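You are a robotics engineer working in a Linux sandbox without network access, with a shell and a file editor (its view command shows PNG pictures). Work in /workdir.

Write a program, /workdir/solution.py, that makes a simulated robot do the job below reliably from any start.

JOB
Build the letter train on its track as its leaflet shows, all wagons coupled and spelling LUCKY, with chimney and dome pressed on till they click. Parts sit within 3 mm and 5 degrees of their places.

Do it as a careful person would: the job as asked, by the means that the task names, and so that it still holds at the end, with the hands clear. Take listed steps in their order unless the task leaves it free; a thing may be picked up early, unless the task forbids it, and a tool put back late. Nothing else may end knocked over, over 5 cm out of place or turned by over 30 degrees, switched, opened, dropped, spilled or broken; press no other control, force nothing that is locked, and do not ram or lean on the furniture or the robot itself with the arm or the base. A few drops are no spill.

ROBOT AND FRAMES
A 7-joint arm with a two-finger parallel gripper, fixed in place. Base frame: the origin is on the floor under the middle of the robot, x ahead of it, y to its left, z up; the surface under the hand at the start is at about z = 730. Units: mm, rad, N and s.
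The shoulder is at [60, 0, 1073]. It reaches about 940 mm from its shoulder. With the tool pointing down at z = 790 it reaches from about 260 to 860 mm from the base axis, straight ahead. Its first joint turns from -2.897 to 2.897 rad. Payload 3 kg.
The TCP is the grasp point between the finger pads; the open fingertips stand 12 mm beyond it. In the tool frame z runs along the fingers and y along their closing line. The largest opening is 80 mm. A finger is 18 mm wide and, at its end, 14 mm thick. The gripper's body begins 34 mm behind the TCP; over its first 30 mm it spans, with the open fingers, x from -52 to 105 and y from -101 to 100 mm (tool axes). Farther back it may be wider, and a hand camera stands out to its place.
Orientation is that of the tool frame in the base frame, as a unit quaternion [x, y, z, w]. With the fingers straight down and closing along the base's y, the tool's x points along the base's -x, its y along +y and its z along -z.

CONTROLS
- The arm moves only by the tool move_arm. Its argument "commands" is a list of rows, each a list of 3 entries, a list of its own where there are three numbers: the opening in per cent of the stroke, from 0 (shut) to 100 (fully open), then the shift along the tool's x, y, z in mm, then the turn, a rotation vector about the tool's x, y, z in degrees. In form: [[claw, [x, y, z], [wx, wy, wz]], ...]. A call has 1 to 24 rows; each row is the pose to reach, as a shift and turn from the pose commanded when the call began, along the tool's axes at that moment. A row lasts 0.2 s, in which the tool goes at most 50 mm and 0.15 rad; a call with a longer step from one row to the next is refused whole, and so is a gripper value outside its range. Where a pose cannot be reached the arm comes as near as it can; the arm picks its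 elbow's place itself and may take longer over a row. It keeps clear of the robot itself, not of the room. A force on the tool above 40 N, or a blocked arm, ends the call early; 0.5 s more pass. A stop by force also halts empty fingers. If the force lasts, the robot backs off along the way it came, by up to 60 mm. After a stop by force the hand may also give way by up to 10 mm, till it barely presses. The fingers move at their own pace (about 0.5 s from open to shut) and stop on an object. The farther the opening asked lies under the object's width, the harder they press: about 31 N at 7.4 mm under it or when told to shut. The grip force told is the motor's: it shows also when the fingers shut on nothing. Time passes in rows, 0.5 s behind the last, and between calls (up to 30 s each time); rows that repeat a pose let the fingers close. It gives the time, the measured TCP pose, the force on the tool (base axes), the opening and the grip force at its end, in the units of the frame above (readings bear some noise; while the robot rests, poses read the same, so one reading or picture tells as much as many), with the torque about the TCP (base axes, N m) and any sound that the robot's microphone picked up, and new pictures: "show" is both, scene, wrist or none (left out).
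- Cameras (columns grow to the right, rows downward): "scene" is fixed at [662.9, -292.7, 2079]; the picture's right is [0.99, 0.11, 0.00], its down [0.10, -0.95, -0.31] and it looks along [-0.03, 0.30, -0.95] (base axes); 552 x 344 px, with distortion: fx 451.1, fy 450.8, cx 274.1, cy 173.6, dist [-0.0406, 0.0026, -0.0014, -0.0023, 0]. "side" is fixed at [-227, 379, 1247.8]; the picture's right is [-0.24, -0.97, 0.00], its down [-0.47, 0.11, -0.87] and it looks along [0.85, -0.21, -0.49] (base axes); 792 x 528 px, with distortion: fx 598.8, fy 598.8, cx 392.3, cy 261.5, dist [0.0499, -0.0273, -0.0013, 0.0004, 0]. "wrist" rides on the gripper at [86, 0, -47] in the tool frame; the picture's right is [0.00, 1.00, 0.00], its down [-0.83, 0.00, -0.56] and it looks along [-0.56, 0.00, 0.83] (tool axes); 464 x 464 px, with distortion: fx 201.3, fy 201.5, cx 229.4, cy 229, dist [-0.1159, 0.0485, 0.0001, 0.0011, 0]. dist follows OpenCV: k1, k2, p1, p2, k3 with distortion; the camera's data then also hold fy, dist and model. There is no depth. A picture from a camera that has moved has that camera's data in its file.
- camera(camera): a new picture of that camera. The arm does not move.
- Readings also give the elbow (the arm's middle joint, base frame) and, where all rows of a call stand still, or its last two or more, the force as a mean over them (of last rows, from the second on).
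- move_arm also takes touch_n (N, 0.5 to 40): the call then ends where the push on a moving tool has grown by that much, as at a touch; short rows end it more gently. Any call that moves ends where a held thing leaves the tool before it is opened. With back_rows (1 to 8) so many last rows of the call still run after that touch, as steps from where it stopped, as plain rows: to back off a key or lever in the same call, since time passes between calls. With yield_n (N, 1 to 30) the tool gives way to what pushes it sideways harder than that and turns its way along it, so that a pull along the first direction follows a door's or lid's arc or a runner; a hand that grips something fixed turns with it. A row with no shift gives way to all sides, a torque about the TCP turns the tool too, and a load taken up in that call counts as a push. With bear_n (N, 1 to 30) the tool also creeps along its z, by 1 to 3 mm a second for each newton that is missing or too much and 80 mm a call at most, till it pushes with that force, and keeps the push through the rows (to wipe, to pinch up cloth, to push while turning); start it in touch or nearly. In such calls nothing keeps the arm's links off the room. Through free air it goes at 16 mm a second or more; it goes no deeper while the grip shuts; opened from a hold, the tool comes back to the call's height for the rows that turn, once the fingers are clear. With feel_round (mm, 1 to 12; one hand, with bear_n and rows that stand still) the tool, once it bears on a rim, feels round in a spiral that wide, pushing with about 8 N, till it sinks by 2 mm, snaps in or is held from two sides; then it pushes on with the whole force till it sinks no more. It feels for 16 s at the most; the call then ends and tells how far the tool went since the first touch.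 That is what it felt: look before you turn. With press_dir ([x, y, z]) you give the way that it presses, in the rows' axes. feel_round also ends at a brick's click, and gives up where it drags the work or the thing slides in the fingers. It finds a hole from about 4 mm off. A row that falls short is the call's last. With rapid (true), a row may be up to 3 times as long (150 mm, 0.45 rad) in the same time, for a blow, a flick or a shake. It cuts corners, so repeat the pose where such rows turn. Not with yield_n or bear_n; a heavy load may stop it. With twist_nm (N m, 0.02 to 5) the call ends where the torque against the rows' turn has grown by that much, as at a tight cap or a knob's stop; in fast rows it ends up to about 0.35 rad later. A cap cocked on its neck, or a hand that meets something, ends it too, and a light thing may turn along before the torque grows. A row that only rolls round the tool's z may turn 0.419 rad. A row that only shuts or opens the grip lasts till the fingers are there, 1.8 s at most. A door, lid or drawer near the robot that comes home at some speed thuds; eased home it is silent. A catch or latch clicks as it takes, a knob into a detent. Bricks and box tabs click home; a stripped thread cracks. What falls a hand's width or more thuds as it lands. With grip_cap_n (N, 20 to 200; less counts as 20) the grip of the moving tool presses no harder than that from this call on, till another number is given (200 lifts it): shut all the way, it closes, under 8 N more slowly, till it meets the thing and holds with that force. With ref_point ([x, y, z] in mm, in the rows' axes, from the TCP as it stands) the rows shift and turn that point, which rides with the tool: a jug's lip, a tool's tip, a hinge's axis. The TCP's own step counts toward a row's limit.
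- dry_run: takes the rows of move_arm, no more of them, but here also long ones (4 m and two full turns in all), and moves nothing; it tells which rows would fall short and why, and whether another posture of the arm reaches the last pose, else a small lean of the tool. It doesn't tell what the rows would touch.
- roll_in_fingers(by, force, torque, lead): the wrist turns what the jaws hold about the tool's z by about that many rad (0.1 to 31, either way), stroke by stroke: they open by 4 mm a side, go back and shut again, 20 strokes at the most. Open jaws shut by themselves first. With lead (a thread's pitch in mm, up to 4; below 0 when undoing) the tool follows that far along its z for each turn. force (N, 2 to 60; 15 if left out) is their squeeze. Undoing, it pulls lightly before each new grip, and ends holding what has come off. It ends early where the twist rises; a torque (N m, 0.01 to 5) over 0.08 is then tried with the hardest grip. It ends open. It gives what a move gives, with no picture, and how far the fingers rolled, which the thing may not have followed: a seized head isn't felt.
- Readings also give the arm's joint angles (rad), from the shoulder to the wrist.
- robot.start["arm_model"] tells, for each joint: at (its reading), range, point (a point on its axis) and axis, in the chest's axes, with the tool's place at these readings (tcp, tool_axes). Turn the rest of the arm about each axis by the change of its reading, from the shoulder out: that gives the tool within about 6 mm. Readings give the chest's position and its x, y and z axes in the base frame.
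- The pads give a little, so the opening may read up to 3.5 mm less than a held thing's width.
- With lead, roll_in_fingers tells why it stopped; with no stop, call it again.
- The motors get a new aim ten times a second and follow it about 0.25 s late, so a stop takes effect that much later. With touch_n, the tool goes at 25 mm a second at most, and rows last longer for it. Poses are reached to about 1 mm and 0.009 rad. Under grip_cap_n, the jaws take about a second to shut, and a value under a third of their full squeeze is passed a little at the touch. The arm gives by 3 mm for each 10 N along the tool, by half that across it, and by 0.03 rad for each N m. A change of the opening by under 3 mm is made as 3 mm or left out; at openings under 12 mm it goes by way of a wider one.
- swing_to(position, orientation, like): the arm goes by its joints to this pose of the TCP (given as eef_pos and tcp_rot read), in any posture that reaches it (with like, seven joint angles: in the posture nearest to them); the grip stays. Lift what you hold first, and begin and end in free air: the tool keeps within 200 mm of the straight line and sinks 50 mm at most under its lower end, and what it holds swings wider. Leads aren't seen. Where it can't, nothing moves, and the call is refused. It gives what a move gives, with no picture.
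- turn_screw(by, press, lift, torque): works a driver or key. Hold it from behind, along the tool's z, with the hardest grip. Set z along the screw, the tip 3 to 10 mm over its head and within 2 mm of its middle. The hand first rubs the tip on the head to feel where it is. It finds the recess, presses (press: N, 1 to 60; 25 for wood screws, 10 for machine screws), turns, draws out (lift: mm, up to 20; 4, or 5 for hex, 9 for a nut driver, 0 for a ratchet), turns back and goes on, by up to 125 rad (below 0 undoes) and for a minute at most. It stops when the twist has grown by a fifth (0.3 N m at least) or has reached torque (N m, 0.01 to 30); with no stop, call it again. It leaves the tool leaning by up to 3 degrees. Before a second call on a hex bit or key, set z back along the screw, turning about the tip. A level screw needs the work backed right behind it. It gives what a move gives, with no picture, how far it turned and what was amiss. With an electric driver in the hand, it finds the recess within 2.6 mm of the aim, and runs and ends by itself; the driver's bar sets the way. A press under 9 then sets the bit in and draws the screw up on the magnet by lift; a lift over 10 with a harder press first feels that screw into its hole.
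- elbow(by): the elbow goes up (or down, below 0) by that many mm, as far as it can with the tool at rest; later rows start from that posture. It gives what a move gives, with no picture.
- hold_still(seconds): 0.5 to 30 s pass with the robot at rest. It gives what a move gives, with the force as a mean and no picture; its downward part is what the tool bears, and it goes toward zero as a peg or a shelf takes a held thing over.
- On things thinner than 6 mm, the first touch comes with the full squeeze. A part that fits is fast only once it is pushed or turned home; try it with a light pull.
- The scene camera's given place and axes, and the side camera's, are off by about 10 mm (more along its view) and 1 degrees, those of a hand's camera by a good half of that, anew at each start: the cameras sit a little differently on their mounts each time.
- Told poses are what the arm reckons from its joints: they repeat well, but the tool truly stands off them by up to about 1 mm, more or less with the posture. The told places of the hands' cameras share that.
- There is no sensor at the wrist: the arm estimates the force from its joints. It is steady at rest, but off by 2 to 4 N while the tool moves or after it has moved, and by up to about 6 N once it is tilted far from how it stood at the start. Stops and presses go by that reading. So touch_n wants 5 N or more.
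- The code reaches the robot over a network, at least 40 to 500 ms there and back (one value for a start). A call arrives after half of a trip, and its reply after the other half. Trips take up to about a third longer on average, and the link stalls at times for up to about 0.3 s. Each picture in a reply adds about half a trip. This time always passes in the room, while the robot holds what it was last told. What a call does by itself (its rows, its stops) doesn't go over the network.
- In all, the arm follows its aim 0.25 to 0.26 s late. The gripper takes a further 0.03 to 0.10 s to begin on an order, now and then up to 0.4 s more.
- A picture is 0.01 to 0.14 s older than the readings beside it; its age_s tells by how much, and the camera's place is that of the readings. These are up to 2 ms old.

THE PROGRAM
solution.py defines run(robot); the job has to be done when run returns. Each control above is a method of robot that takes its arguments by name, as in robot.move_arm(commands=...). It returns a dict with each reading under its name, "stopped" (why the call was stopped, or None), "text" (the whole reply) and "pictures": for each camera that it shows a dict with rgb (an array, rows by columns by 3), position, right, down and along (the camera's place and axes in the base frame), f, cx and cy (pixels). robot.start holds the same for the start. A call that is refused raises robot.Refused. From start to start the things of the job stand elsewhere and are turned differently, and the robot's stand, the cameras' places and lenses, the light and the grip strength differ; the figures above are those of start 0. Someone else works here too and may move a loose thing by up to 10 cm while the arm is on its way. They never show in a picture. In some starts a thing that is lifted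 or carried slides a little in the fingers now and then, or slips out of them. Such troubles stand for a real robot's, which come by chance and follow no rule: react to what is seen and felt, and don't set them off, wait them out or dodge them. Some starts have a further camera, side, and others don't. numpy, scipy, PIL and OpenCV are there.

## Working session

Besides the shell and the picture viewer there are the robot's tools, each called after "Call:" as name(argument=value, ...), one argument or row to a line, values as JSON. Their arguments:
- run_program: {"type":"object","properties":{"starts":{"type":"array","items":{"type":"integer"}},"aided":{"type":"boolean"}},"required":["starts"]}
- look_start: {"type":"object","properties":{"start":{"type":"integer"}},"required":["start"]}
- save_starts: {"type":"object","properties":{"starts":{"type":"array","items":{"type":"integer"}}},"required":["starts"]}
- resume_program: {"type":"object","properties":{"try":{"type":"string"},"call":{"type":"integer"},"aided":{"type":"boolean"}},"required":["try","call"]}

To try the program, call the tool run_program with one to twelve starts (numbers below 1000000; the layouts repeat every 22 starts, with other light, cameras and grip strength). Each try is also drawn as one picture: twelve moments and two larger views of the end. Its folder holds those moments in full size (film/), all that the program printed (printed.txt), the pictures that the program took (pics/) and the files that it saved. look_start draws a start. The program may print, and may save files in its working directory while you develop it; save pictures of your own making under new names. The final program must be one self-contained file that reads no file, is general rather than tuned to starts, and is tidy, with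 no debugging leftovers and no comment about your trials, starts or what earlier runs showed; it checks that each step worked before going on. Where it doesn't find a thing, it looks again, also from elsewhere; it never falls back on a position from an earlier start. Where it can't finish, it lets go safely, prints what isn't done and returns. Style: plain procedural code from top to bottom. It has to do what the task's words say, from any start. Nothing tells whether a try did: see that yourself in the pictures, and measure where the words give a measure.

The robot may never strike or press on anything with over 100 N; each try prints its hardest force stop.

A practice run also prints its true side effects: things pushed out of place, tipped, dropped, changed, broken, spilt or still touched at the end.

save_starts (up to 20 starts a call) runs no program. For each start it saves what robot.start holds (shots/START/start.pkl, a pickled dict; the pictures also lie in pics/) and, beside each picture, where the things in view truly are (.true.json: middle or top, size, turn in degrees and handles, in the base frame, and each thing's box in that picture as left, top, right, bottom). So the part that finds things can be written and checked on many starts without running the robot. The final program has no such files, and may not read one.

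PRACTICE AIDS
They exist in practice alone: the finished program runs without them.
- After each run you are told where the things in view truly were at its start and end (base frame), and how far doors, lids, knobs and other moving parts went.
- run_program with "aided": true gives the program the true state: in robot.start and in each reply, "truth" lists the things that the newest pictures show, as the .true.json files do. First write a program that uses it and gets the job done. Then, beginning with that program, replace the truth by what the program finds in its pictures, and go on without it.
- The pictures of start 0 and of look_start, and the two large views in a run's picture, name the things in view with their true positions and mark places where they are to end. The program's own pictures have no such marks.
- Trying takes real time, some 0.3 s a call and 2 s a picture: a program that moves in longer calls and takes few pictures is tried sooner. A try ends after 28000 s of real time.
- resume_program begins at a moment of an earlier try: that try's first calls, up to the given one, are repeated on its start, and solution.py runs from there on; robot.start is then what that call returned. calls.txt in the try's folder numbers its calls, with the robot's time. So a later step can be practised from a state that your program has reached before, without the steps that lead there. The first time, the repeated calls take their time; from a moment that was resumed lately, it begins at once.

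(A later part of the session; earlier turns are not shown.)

```bash
cd /workdir && cat src/a_head.py src/b_models.py
```

```text
"""Builds the letter train on its track.

Every thing on the table is found by fitting a solid model to the hand camera's
pictures. Each part is then gripped, seated and checked, in the leaflet's order.
Lengths are in mm, and poses are 4 x 4 matrices in the base frame.
"""
from itertools import combinations, product
from types import SimpleNamespace as Bag

import cv2
import numpy as np
from scipy import ndimage
from scipy.spatial import ConvexHull, KDTree
from scipy.spatial.transform import Rotation

X, Y, Z = np.eye(3)
TABLE = 730.0
BOARD_TOP = 17.0
DECK = 21.5
PAINTS = "table board wood pale black red orange yellow green blue purple".split()
GREY, BOARD, WOOD, PALE, BLACK, RED, ORANGE, YELLOW, GREEN, BLUE, PURPLE, UNKNOWN = range(12)


# ---------------------------------------------------------------- frames

def unit(v):
    v = np.asarray(v, float)
    return v / np.maximum(np.linalg.norm(v, axis=-1, keepdims=True), 1e-12)


def length(v):
    return np.linalg.norm(v, axis=-1)


def frame(position=(0, 0, 0), rotation=np.eye(3)):
    """One pose, or a stack of poses where the arguments are stacks."""
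    position, rotation = np.asarray(position, float), np.asarray(rotation, float)
    pose = np.zeros(np.broadcast_shapes(position.shape[:-1], rotation.shape[:-2]) + (4, 4))
    pose[..., :3, :3], pose[..., :3, 3], pose[..., 3, 3] = rotation, position, 1
    return pose


def rotation_of(vector):
    vector = np.array(vector, float)
    return Rotation.from_rotvec(vector.reshape(-1, 3)).as_matrix().reshape(vector.shape + (3,))


def vector_of(rotation):
    vectors = Rotation.from_matrix(np.array(rotation).reshape(-1, 3, 3)).as_rotvec()
    return vectors.reshape(rotation.shape[:-1])


def turn(axis, degrees):
    return rotation_of(np.radians(degrees)[..., None] * unit(axis))


def twist(step):
    return frame(step[..., :3], rotation_of(step[..., 3:]))


def untwist(pose):
    return np.concatenate([pose[..., :3, 3], vector_of(pose[..., :3, :3])], -1)


def inverse(pose):
    back = np.swapaxes(pose[..., :3, :3], -1, -2)
    return frame(-(back @ pose[..., :3, 3:])[..., 0], back)


def apply(pose, points):
    points = np.asarray(points, float)
    moved = np.atleast_2d(points) @ np.swapaxes(pose[..., :3, :3], -1, -2) + pose[..., None, :3, 3]
    return moved[..., 0, :] if points.ndim == 1 else moved


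def shifted(pose, by):
    return frame(pose[..., :3, 3] + by, pose[..., :3, :3])


def gap(a, b):
    """Distance and angle in degrees between poses."""
    trace = (a[..., :3, :3] * b[..., :3, :3]).sum((-1, -2))
    return length(a[..., :3, 3] - b[..., :3, 3]), np.degrees(np.arccos(np.clip((trace - 1) / 2, -1, 1)))


def grid(*ranges):
    return np.stack(np.meshgrid(*ranges, indexing="ij"), -1).reshape(-1, len(ranges)).astype(float)


# ---------------------------------------------------------------- solid models

DIRECTIONS = np.array([(np.sqrt(1 - z * z) * np.cos(2.39996 * i), np.sqrt(1 - z * z) * np.sin(2.39996 * i), z)
                       for i, z in enumerate(np.linspace(-.996, .996, 260))])


def loft(rings, paint=None):
    """The convex solid through a series of outlines."""
    rings = np.array(rings, float)
    levels, count = rings.shape[:2]
    following = np.roll(rings, -1, 1)
    walls = unit(np.cross(following[1:] - rings[:-1], rings[1:] - following[:-1]))
    caps = unit(np.cross(rings, following).sum(1)[[0, -1]])
    normals = np.vstack([caps[:1], walls.reshape(-1, 3), caps[1:]])
    anchors = np.vstack([rings[0, :1], rings[:-1].reshape(-1, 3), rings[-1, :1]])
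    normals *= np.sign(((anchors - rings.mean((0, 1))) * normals).sum(1))[:, None]
    walls = normals[1:-1].reshape(levels - 1, count, 3)
    bands = np.concatenate([np.tile(normals[0], (1, count, 1)), walls, np.tile(normals[-1], (1, count, 1))])
    around = np.stack([rings, following, bands[:-1], bands[1:]], 2).reshape(-1, 4, 3)
    along = np.stack([rings[:-1], rings[1:], walls, np.roll(walls, 1, 1)], 2).reshape(-1, 4, 3)
    return Bag(corners=rings.reshape(-1, 3), planes=np.c_[normals, -(normals * anchors).sum(1)],
               edges=np.vstack([around, along]), paint=paint, flat=False)


def rect(x0, x1, y0, y1, z):
    return [(x0, y0, z), (x1, y0, z), (x1, y1, z), (x0, y1, z)]


def box(x0, x1, y0, y1, z0, z1, paint=None):
    return loft([rect(x0, x1, y0, y1, z0), rect(x0, x1, y0, y1, z1)], paint)


def circle(centre, axis, radius, count=12):
    angle = 2 * np.pi * np.arange(count)[:, None] / count
    spokes = np.cos(angle) * np.roll(axis, 1) + np.sin(angle) * np.roll(axis, 2)
    return np.array(centre) + radius * (1 + 3.3 / count ** 2) * spokes


def lathe(centre, axis, profile, paint=None, count=20):
    return loft([circle(centre + height * axis, axis, radius, count) for height, radius in profile], paint)


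def patch(outline, normal, paint):
    """A mark on a face: a window, a hub, or the mouth of a hole."""
    outline = np.array(outline, float)
    solid = loft([outline - .02 * normal, outline + .02 * normal], paint)
    normals = np.tile(normal, (len(outline), 1))
    solid.edges, solid.flat = np.stack([outline, np.roll(outline, -1, 0), normals, normals], 1), True
    return solid


def plug(x, y, depth):
    return loft([rect(1.5 - x, x - 1.5, 1.5 - y, y - 1.5, -depth), rect(-x, x, -y, y, 2.4 - depth),
                 rect(-x, x, -y, y, 0)])


def peg(x, radius, foot, top):
    return lathe((x, 0, 0), Z, [(foot, radius), (top - 1, radius), (top, radius - .8)], count=16)


def depth_outside(model, points):
    """About how far each point lies outside the model; negative within it."""
    beyond = points @ model.planes[:, :3].T + model.planes[:, 3]
    return np.maximum.reduceat(beyond, model.starts, axis=-1).min(-1)


def cast(model, origins, rays):
    """How far along each ray the model begins (inf at a miss), and at which of its planes."""
    normals = model.planes[:, :3].astype(np.float32)
    beyond = np.atleast_2d(origins).astype(np.float32) @ normals.T + model.planes[:, 3].astype(np.float32)
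    rate = np.atleast_2d(rays).astype(np.float32) @ normals.T
    rate[np.abs(rate) < 1e-6] = 1e-6
    crossing = -beyond / rate
    entries = np.where(rate < 0, crossing, -1e9)
    enter = np.maximum.reduceat(entries, model.starts, axis=1)
    leave = np.minimum.reduceat(np.where(rate > 0, crossing, 1e9), model.starts, axis=1)
    depth = np.where((enter < leave) & (leave > 0), enter, np.inf).min(1)
    return depth, (entries == depth[:, None]).argmax(1)


def sample_skin(model, spacing):
    """Evenly spread points on the model, with their normals, paints and areas."""
    found = []
    for axis in range(3):
        counts = np.ceil((model.high - model.low) / spacing).astype(int)
        counts[axis] = 1
        cells = (model.high - model.low) / counts
        origins = model.low + (grid(*map(np.arange, counts)) + .5) * cells
        for way in (np.eye(3)[axis], -np.eye(3)[axis]):
            depth, plane = cast(model, origins - 600 * way, way)
            normals = model.planes[plane, :3]
            keep = np.isfinite(depth) & (np.abs(normals).argmax(1) == axis)
            found.append(((origins[keep] + (depth[keep, None] - 600) * way), normals[keep],
                          model.paints[plane[keep]], cells.prod() / cells[axis] / np.abs(normals[keep, axis])))
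    return Bag(**dict(zip(("points", "normals", "paints", "areas"), map(np.concatenate, zip(*found)))))


def sample_edges(model, solids, spacing):
    """Points on the edges that can show in a picture, with the normals on either side."""
    edges = np.vstack([solid.edges for solid in solids])
    flat = np.concatenate([[solid.flat] * len(solid.edges) for solid in solids])
    span = length(edges[:, 1] - edges[:, 0])
    counts = np.maximum(np.round(span / spacing), 1).astype(int)
    which = np.repeat(np.arange(len(edges)), counts)
    part = np.concatenate([(np.arange(count) + .5) / count for count in counts])[:, None]
    start, end, left, right = edges[which].transpose(1, 0, 2)
    points, tangents = start + part * (end - start), unit(end - start)
    across = np.cross(tangents, left)
    buried = sum(depth_outside(model, points + .15 * (np.cos(a) * left + np.sin(a) * across)) < 0
                 for a in (np.arange(12) + .37) * np.pi / 6)
    sharp = (left * right).sum(1) < .87
    keep = np.where(flat[which], buried < 9, np.where(sharp, (buried != 6) & (buried < 11), buried <= 6))
    return Bag(points=points[keep], tangents=tangents[keep], left=left[keep], right=right[keep],
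               sharp=(sharp | flat[which])[keep], share=(span / counts)[which][keep])


def sample_aspects(model, count):
    """For each direction of DIRECTIONS: the area that the model shows, and points that fill it evenly."""
    scatter = (.5 + np.arange(3 * count)[:, None] * (.7548776662, .5698402910)) % 1
    areas, points, paints = [], [], []
    for way in DIRECTIONS:
        across = np.linalg.svd(way[None])[2][1:]
        outline = model.corners @ across.T
        low, size = outline.min(0), np.ptp(outline, axis=0)
        origins = (low + scatter * size) @ across + 600 * way
        depth, plane = cast(model, origins, -way)
        hits = np.flatnonzero(np.isfinite(depth))
        areas.append(size.prod() * len(hits) / len(scatter))
        hits = np.resize(hits, count)
        points.append(origins[hits] - depth[hits, None] * way)
        paints.append(model.paints[plane[hits]])
    return Bag(areas=np.array(areas), points=np.array(points, np.float32), paints=np.array(paints))


def join(paint, solids):
    corners = np.vstack([solid.corners for solid in solids])
    paints = [PAINTS.index(solid.paint or paint) for solid in solids]
    low, high = corners.min(0), corners.max(0)
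    return Bag(paint=PAINTS.index(paint), corners=corners, low=low, high=high, middle=(low + high) / 2,
               radius=length(corners - (low + high) / 2).max(), planes=np.vstack([solid.planes for solid in solids]),
               starts=np.cumsum([0] + [len(solid.planes) for solid in solids[:-1]]),
               paints=np.repeat(paints, [len(solid.planes) for solid in solids]),
               hulls=[solid.corners for solid, paint in zip(solids, paints) if paint >= BLACK])


def assemble(paint, solids, spacing=2.0, twins=(0,), flat=False, tenon=None, slots=()):
    """A model of several solids. twins are the turns about z that leave it the same.

    A flat thing stays level on the table, and is known by the table around it too.
    A tenon is given by its half length, half width and depth.
    """
    solids = solids + ([plug(*tenon)] if tenon else [])
    model = join(paint, solids)
    model.tenon, model.slots, model.grips = tenon and tenon[:2], slots, None
    model.flat, model.twins, model.round = flat, frame(rotation=turn(Z, np.array(twins))), len(twins) > 2
    model.edges = sample_edges(model, solids, spacing)
    model.skin = sample_skin(model, 1.8)
    model.probes = sample_skin(model, np.sqrt(model.skin.areas.sum() / 420))
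    (x0, y0, _), (x1, y1, _) = model.low - 25, model.high + 25
    model.aspects = sample_aspects(join(paint, solids + [box(x0, x1, y0, y1, -1, 0, "table")] * flat), 400 if flat else 128)
    return model


def running_gear(half, axles):
    """Body, wheels and coupling pin of a vehicle; x points to the rear, and z = 0 is under the wheels."""
    solids = [box(-half, half, -18, 18, 9, 27.7), box(half, half + 13.8, -5, 5, 9, 12.2), peg(half + 9, 2.5, 12.2, 22)]
    for x, side in grid(axles, (-1, 1)):
        solids.append(lathe((x, 0, 10.9), side * Y, [(18, 10.8), (22.1, 10.8), (22.7, 10.2)], "black"))
        solids.append(patch(circle((x, side * 22.7, 10.9), Y, 4), side * Y, "pale"))
    return solids


def letter(paint, outlines, twins=(0,)):
    """A letter on its foot plate; it reads from -y, and z = 0 is under the plate."""
    strokes = [loft([[(x, y, z) for x, z in outline] for y in (-6.87, 6.87)]) for outline in outlines]
    return assemble(paint, [box(-23, 23, -9, 9, 0, 4.5)] + strokes, twins=twins, tenon=(12, 4, 10))


def make_models():
    def bar(x0, x1, z0, z1):
        return [(x0, z0), (x1, z0), (x1, z1), (x0, z1)]

    def mirrored(outlines):
        return outlines + [[(-x, z) for x, z in outline] for outline in outlines]

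    def board(half, slots):
        mouths = [patch(rect(x - dx - .3, x + dx + .3, 50.7 - dy, 51.3 + dy, BOARD_TOP), Z, "black")
                  for x, (dx, dy) in slots]
        return assemble("board", [box(-half, half, -95, 95, 0, BOARD_TOP)] + mouths, 5, flat=True, slots=slots)

    top, any_turn = 52.6, np.arange(0, 360, 15)
    mouth = patch(circle((0, 0, 0), Z, 3.5), -Z, "black")
    arch = [(-23.9, 0)] + [(23.9 * y, 12.6 - 5.2 * y * y) for y in np.linspace(-1, 1, 11)] + [(23.9, 0)]
    crown = [(11.4 + 8 * np.sin(a), 8.5 * np.cos(a) ** .86) for a in np.radians([0, 20, 40, 60, 80])]
    return {
        "track": assemble("wood", [
            box(-271.8, 271.8, -45, 45, 1.8, DECK), box(-248.4, -235.3, -29.6, 29.6, DECK, 44.9, "red"),
            box(257, 268.5, -29.5, 29.5, DECK, 32.7), patch(rect(-235.3, 245.8, 17, 24, DECK), Z, "wood"),
            patch(rect(-235.3, 245.8, -24, -17, DECK), Z, "wood")], 4, flat=True),
        "engine board": board(160, [(-92, (15, 6)), (10, (7, 10)), (99, (7, 10))]),
        "letter board": board(190, [(x, (12, 4)) for x in range(-140, 141, 70)]),
        "leaflet": assemble("pale", [loft([[(x, 0, 0), (x, 141, 263), (x, 143, 262), (x, 2.5, 0)] for x in (-212, 212)]),
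                                     box(-212, 212, 2, 140, 0, 2)], 6, flat=True),
        "chassis": assemble("red", running_gear(50.9, (-33, 0, 33)) + [
            patch(rect(-35.3, -4.7, -6.3, 6.3, 27.7), Z, "red"),
            patch(rect(23.7, 38.3, -10.3, 10.3, 27.7), Z, "red")]),
        "wagon": assemble("blue", running_gear(28, (-15, 15)) + [
            lathe((-37, 0, 0), Z, [(14, 7.25), (19, 7.25)]), box(-32, -28, -4.1, 4.1, 14, 19),
            patch(circle((-37, 0, 19), Z, 3.2), Z, "blue"), patch(rect(-12.3, 12.3, -4.3, 4.3, 27.7), Z, "blue")]),
        "boiler": assemble("green", [
            lathe((0, 0, 19.9), X, [(-30, 17), (30, 17)], count=32), box(-27.75, 27.75, -10.65, 10.65, 0, 10),
            box(-27.75, 27.75, -8, 8, 28, 37.5), peg(-18.2, 3.2, 37.5, 46), peg(10.7, 3.2, 37.5, 46),
            lathe((0, 0, 19.9), X, [(-30, 14.5), (-31, 14.5), (-32.6, 8.3)], "pale", 24)], tenon=(15, 6, 10)),
        "cab": assemble("red", [
            box(-17.85, 17.85, -18.85, 18.85, 0, 51.7), patch(rect(-7.3, 7.3, -10.3, 10.3, 51.7), Z, "red")] + [
            patch([(x, side * 18.85, z) for x, z in bar(-11.2, 11.2, 25.5, 44.3)], side * Y, "pale")
            for side in (-1, 1)], twins=(0, 180), tenon=(7, 10, 10)),
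        "roof": assemble("black", [loft([[(x, y, z) for y, z in arch] for x in (-20.9, 20.9)])],
                         twins=(0, 180), tenon=(7, 10, 8)),
        "chimney": assemble("black", [
            lathe((0, 0, 0), Z, [(0, 7.35), (19, 7.35)], count=24),
            lathe((0, 0, 0), Z, [(19, 7.35), (26.7, 10.3), (29, 10.3)], count=24), mouth], 1.5, any_turn),
        "dome": assemble("yellow", [lathe((0, 0, 0), Z, [(0, 8.5)] + crown, count=24), mouth], 1.5, any_turn),
        "L": letter("red", [bar(-16.7, -5.1, 4.5, top), bar(-5.1, 18.9, 4.5, 15.3)]),
        "U": letter("orange", [[(-12, 4.5), (12, 4.5), (6, 15.6), (-6, 15.6)]] + mirrored([
            [(9.1, 18.7), (19.9, 12.7), (19.9, top), (9.1, top)],
            [(6, 15.6), (12, 4.5), (19.9, 12.7), (9.1, 18.7)]]), (0, 180)),
        "C": letter("yellow", [
            [(-11, 4.5), (19, 4.5), (19, 15.3), (-5, 15.3)], [(-11, 4.5), (-5, 15.3), (-8, 18.3), (-19, 12.5)],
            [(-19, 12.5), (-8, 18.3), (-8, 38.9), (-19, 44.6)], [(-19, 44.6), (-8, 38.9), (-5, 41.9), (-11, top)],
            [(-5, 41.9), (19, 41.9), (19, top), (-11, top)]]),
        "K": letter("green", [bar(-18.7, -8.1, 4.5, top), [(-10, 15.4), (19.7, top), (5.9, top), (-10, 31.5)],
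                              [(7.7, 4.5), (22.7, 4.5), (-10, 37.8), (-10, 24.8)]]),
        "Y": letter("purple", [bar(-5.8, 5.8, 4.5, 24.8)] + mirrored([
            [(5.8, 24.8), (21.8, top), (9, top), (0, 35.2), (0, 24.8)]]), (0, 180)),
    }
```

```bash
cd /workdir && cat src/c1_camera.py src/c2_colour.py src/c3_edges.py src/c4_find.py
```

```text
# ---------------------------------------------------------------- pictures

def make_view(picture):
    axes = np.c_[picture["right"], picture["down"], picture["along"]]
    told = frame(picture["position"], Rotation.from_matrix(axes).as_matrix())
    image = cv2.GaussianBlur(picture["rgb"].astype(np.float32), (0, 0), .6)
    return Bag(told=told, pose=told, image=image, size=np.array(image.shape[1::-1]),
               focal=np.array([picture["f"], picture["fy"]]), centre=np.array([picture["cx"], picture["cy"]]),
               distortion=np.array(picture["dist"], float))


def project(view, points):
    """Pixels of points given in the camera's frame."""
    depth = np.maximum(points[..., 2], 1e-3)
    x, y = np.clip(points[..., 0] / depth, -2, 2), np.clip(points[..., 1] / depth, -2, 2)
    k1, k2, p1, p2 = view.distortion[:4].tolist()
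    square = x * x + y * y
    factor = 1 + square * (k1 + k2 * square) + 2 * (p1 * y + p2 * x)
    return np.stack([x * factor + p2 * square, y * factor + p1 * square], -1) * view.focal + view.centre


def rays_of(view, pixels):
    """Lines of sight through pixels, in the camera's frame."""
    rays = np.ones(pixels.shape[:-1] + (3,))
    rays[..., :2] = (pixels - view.centre) / view.focal
    for _ in range(5):
        rays[..., :2] += (pixels - project(view, rays)) / view.focal
    return unit(rays)


def look_up(image, pixels, outside=0):
    """The image's values at pixels, interpolated."""
    flat = pixels.reshape(-1, 2).astype(np.float32)
    flat = np.resize(flat, (len(flat) // 1024 + 1, 1024, 2))
    values = cv2.remap(image, flat, None, cv2.INTER_LINEAR, borderMode=cv2.BORDER_CONSTANT, borderValue=outside)
    return values.reshape((-1,) + image.shape[2:])[:pixels.size // 2].reshape(pixels.shape[:-1] + image.shape[2:])


def chroma_of(image):
    logs = np.log(image + 4)
    return logs[..., [0, 2]] - logs[..., 1:2]


def find_white(views):
    """The colour cast of a camera: the chroma that its grey pixels gather at."""
    chroma = np.vstack([chroma_of(view.image[::4, ::4]).reshape(-1, 2) for view in views])
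    white = np.zeros(2)
    for radius in (.2, .14, .1, .08, .07):
        near = chroma[length(chroma - white) < radius]
        white = near.mean(0) if len(near) else white
    return white


def label_pixels(view, white):
    """Tells each pixel's paint by its hue and depth of colour; greys by how bright they are in their surroundings."""
    chroma = chroma_of(view.image) - white
    hue, depth = np.degrees(np.arctan2(chroma[..., 1], chroma[..., 0])), length(chroma)
    labels = np.select(
        [depth < .13, (hue > -86) & (hue < -32) & (depth < .41), (hue > -71) & (hue < -32) & (depth < np.where(hue < -65, .55, .76)),
         depth < .27, hue < -175, hue < -108, hue < -65, hue < -32, hue < 25, hue < 95],
        [GREY, BOARD, WOOD, GREY, BLUE, GREEN, YELLOW, ORANGE, RED, PURPLE], BLUE).astype(np.uint8)
    light = np.log(view.image[..., 1] + 4) - np.select([labels == BOARD, labels == WOOD], [.23, .34], 0)
    usable = ((labels <= WOOD) & ~view.hidden)[::4, ::4]
    coarse = light[::4, ::4].astype(np.float32)
    usual = np.median(coarse[usable]) if usable.any() else 4.7
    around = np.full_like(coarse, usual)
    for _ in range(2):
        weight = (usable & (np.abs(coarse - around) < .35)).astype(np.float32)
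        around = (cv2.GaussianBlur(coarse * weight, (0, 0), 8) + .02 * usual) / (cv2.GaussianBlur(weight, (0, 0), 8) + .02)
    light -= cv2.resize(around, light.shape[::-1])
    labels[(labels == GREY) & (light < -.36) | (light < -1.1) & (depth < .45)] = BLACK
    labels[(depth < .25) & (light > .3)] = PALE
    labels[view.hidden] = UNKNOWN
    view.labels = labels


def agreement(paint):
    """What a pixel of each label says for or against that paint being there."""
    says = np.full(12, -.4 if paint > PALE else 0, np.float32)
    says[[GREY, BOARD, WOOD, PALE]] = -1
    says[BLACK], says[UNKNOWN], says[paint] = -.3, 0, 1
    for one, other, value in ((ORANGE, WOOD, -.3), (WOOD, ORANGE, .5), (WOOD, BOARD, -.5), (PALE, GREY, -.3),
                              (BLACK, GREY, -.6), (GREY, BLACK, 0), (GREY, PALE, 0), (GREY, BOARD, -.6)):
        if paint == one:
            says[other] = value
    return says


def draw_hulls(mask, view, pose, hulls):
    for corners in hulls:
        points = apply(inverse(view.pose) @ pose, corners)
        if (points[:, 2] > .35 * length(points)).all():
            cv2.fillConvexPoly(mask, cv2.convexHull(np.round(project(view, points)).astype(np.int32)), 1)


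def gather_evidence(views, model, others):
    """Per view, maps of the evidence for each of the model's paints, leaving out what the others explain."""
    paints = np.unique(model.aspects.paints)
    evidence = []
    for view in views:
        taken = np.zeros(view.labels.shape, np.uint8)
        for other in others:
            draw_hulls(taken, view, other.pose, other.model.hulls)
        labels = np.where(cv2.dilate(taken, np.ones((4, 4))), UNKNOWN, view.labels)
        maps = np.vstack([cv2.GaussianBlur(agreement(paint)[labels], (0, 0), 1) for paint in paints])
        offsets = np.zeros(len(PAINTS))
        offsets[paints] = np.arange(len(paints)) * view.size[1]
        evidence.append(Bag(view=view, maps=maps, offsets=offsets))
    return evidence


def read_evidence(item, points, paints):
    pixels = project(item.view, points)
    inside = (points[..., 2] > 20) & (pixels > 0).all(-1) & (pixels < item.view.size - 1).all(-1)
    pixels[..., 1] += item.offsets[paints]
    return look_up(item.maps, pixels) * inside


def rate(model, poses, evidence):
    """For each pose: the area of its silhouettes that shows the right paint, less that which doesn't."""
    total = np.zeros(len(poses))
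    for item in evidence:
        seen = (inverse(item.view.pose) @ poses).astype(np.float32)
        toward = -(apply(seen, model.middle)[:, None] @ seen[:, :3, :3])[:, 0]
        aspect = (toward @ DIRECTIONS.T).argmax(1)
        points = model.aspects.points[aspect] @ np.swapaxes(seen[:, :3, :3], 1, 2) + seen[:, None, :3, 3]
        total += read_evidence(item, points, model.aspects.paints[aspect]).mean(1) * model.aspects.areas[aspect]
    return total / max(len(evidence), 1)


def off_table(model, poses):
    """Lifts those of the poses that would sink into the table."""
    lowest = (poses[..., 2, :3] @ model.corners.T).min(-1) + poses[..., 2, 3]
    return poses if model.flat else shifted(poses, np.maximum(TABLE - 1 - lowest, 0)[..., None] * Z)


def climb(model, poses, evidence, stages):
    """Improves the best of the poses by random steps; a stage is (poses kept, step in mm, step in degrees)."""
    random = np.random.default_rng(0)
    free, poses = (1, 1, 0, 0, 0, 1) if model.flat else 1, off_table(model, poses)
    scores = np.concatenate([rate(model, poses[first:first + 2000], evidence) for first in range(0, len(poses), 2000)])
    for keep, shift, degrees in stages:
        best = np.argsort(-scores)[:keep]
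        poses, scores = poses[best], scores[best]
        for _ in range(3):
            steps = random.normal(size=(4, len(poses), 6)) * np.repeat((shift, np.radians(degrees)), 3) * free
            steps[0, :, 3:], steps[1, :, :3] = 0, 0
            tried = off_table(model, poses @ frame(model.middle) @ twist(steps) @ frame(-model.middle))
            rated = rate(model, tried.reshape(-1, 4, 4), evidence).reshape(4, -1)
            pick = rated.argmax(0), np.arange(len(poses))
            better = rated[pick] > scores
            poses[better], scores[better] = tried[pick][better], rated[pick][better]
    order = np.argsort(-scores)
    return poses[order], scores[order]


def stiffness(shift, degrees):
    """How firmly a pose is known, from its likely error along and about the thing's own axes."""
    return np.diag(1 / np.r_[np.broadcast_to(shift, 3), np.radians(np.broadcast_to(degrees, 3))] ** 2)


def adjoint(pose):
    rotation, position = pose[:3, :3], pose[:3, 3]
    return np.block([[rotation, np.cross(position, rotation.T).T], [np.zeros((3, 3)), rotation]])


def visible_edges(view, model, pose, others):
    """Indices of the model's edge points that the view shows, and which of them are on an outline."""
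    edges, eye = model.edges, apply(inverse(pose), view.pose[:3, 3])
    toward = unit(eye - edges.points)
    left, right = (toward * edges.left).sum(1), (toward * edges.right).sum(1)
    outline = left * right < 0
    points = apply(inverse(view.pose) @ pose, edges.points)
    pixels = project(view, points)
    index = np.flatnonzero(np.where(edges.sharp, np.maximum(left, right) > .05, outline) & (points[:, 2] > 20)
                           & (pixels > 4).all(1) & (pixels < view.size - 5).all(1))
    index = index[~view.hidden[tuple(pixels[index].astype(int).T[::-1])]]
    for body, body_pose, slack in [(model, pose, .6)] + [(other.model, other.pose, 1.5) for other in others]:
        relative = inverse(body_pose) @ pose
        origin, targets = apply(relative, eye), apply(relative, edges.points[index])
        rays = unit(targets - origin)
        near = np.flatnonzero(length(np.cross(rays, body.middle - origin)) < body.radius)
        if len(near):
            index = np.delete(index, near[cast(body, origin, rays[near])[0] < length(targets[near] - origin) - slack])
    return index, outline[index]


def match_edges(view, model, pose, index, reach):
    """Seeks the picture's edge across each edge point: its offset in pixels, and how the pose would move it."""
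    seen = inverse(view.pose) @ pose
    local = model.edges.points[index]
    pixels = project(view, apply(seen, local))
    rates = np.stack([(project(view, apply(seen, local + .02 * axis)) - pixels) / .02 for axis in np.eye(3)], 2)
    along = (rates @ model.edges.tangents[index, :, None])[..., 0]
    span, along = length(along) * model.edges.share[index], unit(along)
    across = along[:, ::-1] * (-1, 1)
    offsets = np.arange(-reach - 1, reach + 1.01, .5)
    samples = pixels[:, None] + offsets[:, None] * across[:, None]
    profile = sum(look_up(view.image, samples + aside * along[:, None]) for aside in (-.8, 0, .8)) / 3
    slope = length(profile[:, 3:] - profile[:, :-3]) / 1.5
    offsets, middle = offsets[2:-3] + .25, slope[:, 1:-1]
    peaks = (middle >= slope[:, :-2]) & (middle > slope[:, 2:])
    best = (peaks * middle / (middle + 15) * np.exp(-.5 * (offsets / (.6 * reach)) ** 2)).argmax(1)
    rows = np.arange(len(best))
    before, peak, after = slope[rows, best], slope[rows, best + 1], slope[rows, best + 2]
    offset = offsets[best] + .25 * (before - after) / np.minimum(before - 2 * peak + after, -1e-6)
    push = (across[:, None] @ rates)[:, 0]
    return Bag(offset=np.where(peaks[rows, best], offset, reach), rates=np.c_[push, np.cross(local, push)], span=span,
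               clear=peaks[rows, best] * peak ** 2 / (peak ** 2 + 7 ** 2))


def edge_equations(view, model, pose, index, reach):
    """Normal equations for a small twist of the pose, allowing for the view's own small error."""
    match = match_edges(view, model, pose, index, reach)
    weight = 3 * match.clear * np.minimum(match.span / 2.5, 1) / (1 + (match.offset / (.4 * reach)) ** 2) ** 2
    matrix, vector = match.rates.T @ (match.rates * weight[:, None]), match.rates.T @ (weight * match.offset)
    lever = adjoint(inverse(pose) @ view.pose)
    soften = np.linalg.inv(np.eye(6) + matrix @ lever @ np.linalg.inv(stiffness(.12, .03)) @ lever.T)
    return soften @ matrix, soften @ vector, lever


def refine(model, pose, views, others=(), firm=None, reaches=(5, 4, 3, 2, 2)):
    """The pose that lays the model's edges on the pictures', held to the given pose by firm."""
    firm = stiffness(8, 20) if firm is None else firm
    start, visible = pose, []
    for count, reach in enumerate(reaches):
        if count % 2 == 0:
            visible = [(view, visible_edges(view, model, pose, others)[0]) for view in views]
        matrix, vector = firm.copy(), -firm @ untwist(inverse(start) @ pose)
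        for view, index in visible:
            if len(index) > 4:
                more_matrix, more_vector, _ = edge_equations(view, model, pose, index, reach)
                matrix, vector = matrix + more_matrix, vector + more_vector
        pose = pose @ twist(np.linalg.solve(matrix, vector))
    return pose


def edge_support(model, pose, views, others=()):
    """The length of edges found where the pose puts them, less a share of those missing; and the share found."""
    found, expected = 0, 1e-6
    for view in views:
        index, outline = visible_edges(view, model, pose, others)
        if len(index) > 4:
            match = match_edges(view, model, pose, index, 2)
            found += (match.span * match.clear * np.exp(-(match.offset / .8) ** 2)).sum()
            expected += (match.span * np.where(outline, 1, .6)).sum()
    return found - .35 * expected, found / expected


# ---------------------------------------------------------------- finding things

PADS = np.array([(3, -44.6, 3.3), (3, 44.6, 3.3)])
LEVEL = stiffness((30, 30, .6), (.06, .06, 10))
ROTATIONS = Rotation.random(1500, random_state=1).as_matrix()
FLIPS = frame(rotation=[np.eye(3), *(turn(axis, angle) for axis in (X, Y, Z) for angle in (90, 180, 270)),
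                        *(turn(axis, 180) for axis in (X + Y, X - Y))])


def placed(cell, *besides):
    """The things whose poses are known, other than the given ones."""
    return [thing for thing in cell.things if thing.pose is not None and not any(thing is one for one in besides)]


def prepare(cell, view):
    """Brings a picture of the hand camera in line with what is known of its mount and colour cast."""
    view.pose = view.told @ cell.mount
    tool = view.told @ inverse(cell.lens)
    hidden = np.zeros(view.image.shape[:2], np.uint8)
    draw_hulls(hidden, view, tool, [solid.corners for solid in hand_solids(view.width, 1)[:6]])
    palm = project(view, apply(inverse(view.pose) @ tool, grid([20], np.arange(-90, 91, 10), [-33])))
    cv2.fillPoly(hidden, [np.vstack([palm, view.size * (2, 2), view.size * (-1, 2)]).astype(np.int32)], 1)
    view.hidden = cv2.dilate(hidden, np.ones((5, 5))) > 0
    label_pixels(view, cell.white)
    rays = rays_of(view, grid(np.arange(0, view.size[1], 4), np.arange(0, view.size[0], 4))[:, ::-1] + 1.5)
    for thing in placed(cell):
        if thing.model.paint in (BOARD, WOOD):
            seen = inverse(thing.pose) @ view.pose
            wooden = np.isfinite(cast(thing.model, seen[:3, 3], rays @ seen[:3, :3].T)[0]).astype(np.uint8)
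            wooden = cv2.resize(cv2.erode(wooden.reshape(-1, (view.size[0] + 3) // 4), None), view.size)
            view.labels[(wooden > 0) & (view.labels == GREY)] = BLACK
    return view


def mount_from_pads(cell, views):
    """A first correction of the hand camera's mount, from where the dark pads of the open fingers show."""
    light = np.array([view.image.max(2) / np.percentile(view.image[380:].max(2), 80) for view in views])
    dark = cv2.morphologyEx((np.percentile(light, 85, axis=0) < .5).astype(np.uint8), cv2.MORPH_OPEN, np.ones((5, 5)))
    dark[:265], dark[390:] = 0, 0
    count, _, stats, centres = cv2.connectedComponentsWithStats(dark)
    if count < 3:
        return np.eye(4)
    centres = centres[1 + np.argsort(-stats[1:, cv2.CC_STAT_AREA])[:2]]
    centres, shift = centres[np.argsort(centres[:, 0])], np.zeros(3)
    pads = apply(inverse(cell.lens), PADS)
    for _ in range(4):
        now = project(views[0], pads - shift).ravel()
        rates = np.stack([project(views[0], pads - shift - axis).ravel() - now for axis in np.eye(3)], 1)
        shift = shift + np.linalg.lstsq(rates, centres.ravel() - now, rcond=None)[0]
    return frame(shift) if length(shift) < 35 else np.eye(4)


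def refine_mount(cell, views, reaches):
    """Fits the hand camera's mount and the poses of all things together."""
    things, first = placed(cell), cell.mount
    for count, reach in enumerate(reaches):
        if count % 2 == 0:
            visible = [(number, view, visible_edges(view, thing.model, thing.pose, placed(cell, thing))[0])
                       for number, thing in enumerate(things) for view in facing(views, thing.model, thing.pose, 8)]
        matrix, vector = np.zeros((6 + 6 * len(things),) * 2), np.zeros(6 + 6 * len(things))
        matrix[:6, :6] = stiffness(2, .6)
        vector[:6] = -matrix[:6, :6] @ untwist(inverse(first) @ cell.mount)
        for number, thing in enumerate(things):
            own = slice(6 + 6 * number, 12 + 6 * number)
            matrix[own, own] = LEVEL if thing.model.flat else stiffness(3, 6)
            if thing.model.flat:
                vector[own] = -LEVEL @ untwist(inverse(levelled(thing.pose)) @ thing.pose)
        for number, view, index in visible:
            if len(index) > 4:
                more_matrix, more_vector, lever = edge_equations(view, things[number].model, things[number].pose, index, reach)
                link, own = np.c_[-lever, np.eye(6)], np.r_[0:6, 6 + 6 * number:12 + 6 * number]
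                matrix[np.ix_(own, own)] += link.T @ more_matrix @ link
                vector[own] += link.T @ more_vector
        steps = twist(np.linalg.solve(matrix, vector).reshape(-1, 6))
        cell.mount = cell.mount @ steps[0]
        for thing, step in zip(things, steps[1:]):
            thing.pose = thing.pose @ step
        for view in views:
            view.pose = view.told @ cell.mount


def levelled(pose):
    return frame((*pose[:2, 3], TABLE), turn(Z, np.degrees(np.arctan2(pose[1, 0], pose[0, 0]))))


def facing(views, model, pose, count):
    """The views that show the most of a thing."""
    shown = []
    for view in views:
        points = apply(inverse(view.pose) @ pose, model.probes.points[::7])
        pixels = np.clip(project(view, points), 0, view.size - 1).astype(int)
        free = (pixels > 0).all(1) & (pixels < view.size - 1).all(1) & ~view.hidden[pixels[:, 1], pixels[:, 0]]
        shown.append((free * (points[:, 2] > 20) / length(points)).mean())
    return [views[index] for index in np.argsort(shown)[::-1][:count] if shown[index] > .25 * max(shown) > 0]


def find_flat(model, views, guesses, others):
    """The best place for a flat thing near any of the guesses, and the share of it that the pictures bear out."""
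    evidence = gather_evidence(views, model, others)
    poses, scores = climb(model, guesses, evidence, [(150, 15, 4), (40, 8, 2), (10, 4, 1), (5, 2, .5)])
    return poses[0], scores[0] / model.aspects.areas.max()


def level_poses(origin, xs, ys, headings):
    x, y, heading = grid(xs, ys, headings).T
    return origin @ frame(np.c_[x, y, 0 * x], turn(Z, heading))


def colour_peaks(model, evidence, bench, count):
    """Places over the bench at which the views agree on the model's main paint."""
    ranges = np.arange(-680, 620, 7), np.arange(-400, 200, 7), np.arange(7, 100, 12)
    points = apply(bench, grid(*ranges))
    votes, watchers = np.zeros(len(points)), 1
    for item in evidence:
        seen = apply(inverse(item.view.pose), points).astype(np.float32)
        says = read_evidence(item, seen, model.paint) * np.minimum(300 / length(seen), 1) ** 2
        votes, watchers = votes + says, watchers + np.abs(says)
    votes = np.maximum(votes / watchers - .2, 0).reshape([len(values) for values in ranges])
    votes = ndimage.gaussian_filter(votes, .3 * model.radius / np.array([7, 7, 12]), mode="constant")
    peaks = np.flatnonzero((votes == ndimage.maximum_filter(votes, (5, 5, 9))) & (votes > max(.2 * votes.max(), .002)))
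    return points[peaks[np.argsort(-votes.ravel()[peaks])[:count]]]


def distinct(model, poses, count):
    """The first of the poses that differ from one another."""
    kept = []
    for pose in poses:
        distances, angles = gap(pose @ model.twins, np.array(kept).reshape(-1, 1, 4, 4))
        if len(kept) < count and not ((distances < 7) & (angles < 20)).any():
            kept.append(pose)
    return kept


def judge(model, pose, views, others, evidence):
    """How well a pose explains the pictures: a merit to compare poses by, and the shares of paint and edges found."""
    area = rate(model, pose[None], evidence)[0]
    shown = rate(model, pose[None], [Bag(view=item.view, maps=np.abs(item.maps), offsets=item.offsets) for item in evidence])[0]
    gain, edges = edge_support(model, pose, views, others)
    scale = sum(view.focal[0] / length(apply(pose, model.middle) - view.pose[:3, 3]) for view in views)
    return Bag(pose=pose, merit=area / 8 + gain / scale, paint=area / max(shown, 1), edges=edges,
               shown=shown / model.aspects.areas.mean())


def best_fit(model, poses, views, others, evidence, **options):
    fits = [judge(model, refine(model, pose, views, others, **options), views, others, evidence) for pose in poses]
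    return max(fits, key=lambda fit: fit.merit)


def polish(model, fit, views, others, evidence):
    """Where the paint fits but the edges don't, as beside a shadow, tries many poses close by."""
    random = np.random.default_rng(0)
    for _ in range(4):
        if fit.edges > .6 or fit.paint < .4:
            break
        flips = frame(rotation=[np.eye(3), turn(Z, 90), turn(X, 180), turn(X + Y, 180)])[random.integers(4, size=12)]
        steps = twist(random.normal(size=(12, 6)) * (2, 2, 2, .2, .2, .2)) @ flips
        poses = off_table(model, fit.pose @ frame(model.middle) @ steps @ frame(-model.middle))
        other = best_fit(model, poses, views, others, evidence, reaches=(10, 8, 6, 4, 3, 2, 2))
        fit = max(fit, other, key=lambda fit: fit.merit)
    return fit


def search_near(model, place, views, others, evidence):
    """The best pose of a part near a place, however it is turned."""
    views = facing(views, model, frame(place - model.middle), 6)
    evidence = [item for item in evidence if any(item.view is view for view in views)]
    if not views:
        return None
    rotations = np.vstack([ROTATIONS[:300 if model.round else None], turn(Z, np.arange(0, 360, 10))])
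    poses = frame(place, rotations) @ frame(-model.middle)
    poses = climb(model, poses, evidence[:4], [(200, 4, 8), (60, 3, 8), (30, 2, 5)])[0]
    flipped = poses[0] @ frame(model.middle) @ FLIPS @ frame(-model.middle)
    poses = np.vstack([distinct(model, poses, 8), flipped])
    poses, scores = climb(model, poses, evidence, [(20, 3, 6), (20, 2, 4), (12, 1, 3), (12, .7, 2)])
    fit = best_fit(model, distinct(model, poses[scores >= scores[0] - .2 * abs(scores[0])], 5), views, others, evidence)
    upright = frame(apply(fit.pose, model.middle), levelled(fit.pose)[:3, :3]) @ frame(-model.middle)
    grounded = [frame((*upright[:2, 3], height), upright[:3, :3]) for height in (TABLE - model.low[2], TABLE + BOARD_TOP)]
    fit = best_fit(model, [fit.pose, fit.pose @ frame(rotation=turn(Z, 180)), *grounded], views, others, evidence)
    return polish(model, fit, views, others, evidence)


def search(cell, thing, views, tries=3):
    """The best fit of a part anywhere on the bench, among the pixels that no other thing explains."""
    others = placed(cell, thing)
    evidence = gather_evidence(views, thing.model, others)
    fits = [search_near(thing.model, place, views, others, evidence)
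            for place in colour_peaks(thing.model, evidence, cell.bench, tries)]
    heights = map_heights(cell, 4, [thing])
    resting = [fit for fit in fits if fit and headroom(heights, fit.pose[None], thing.model.probes.points)[0] < 8]
    return max(resting, key=lambda fit: fit.merit, default=None)
```

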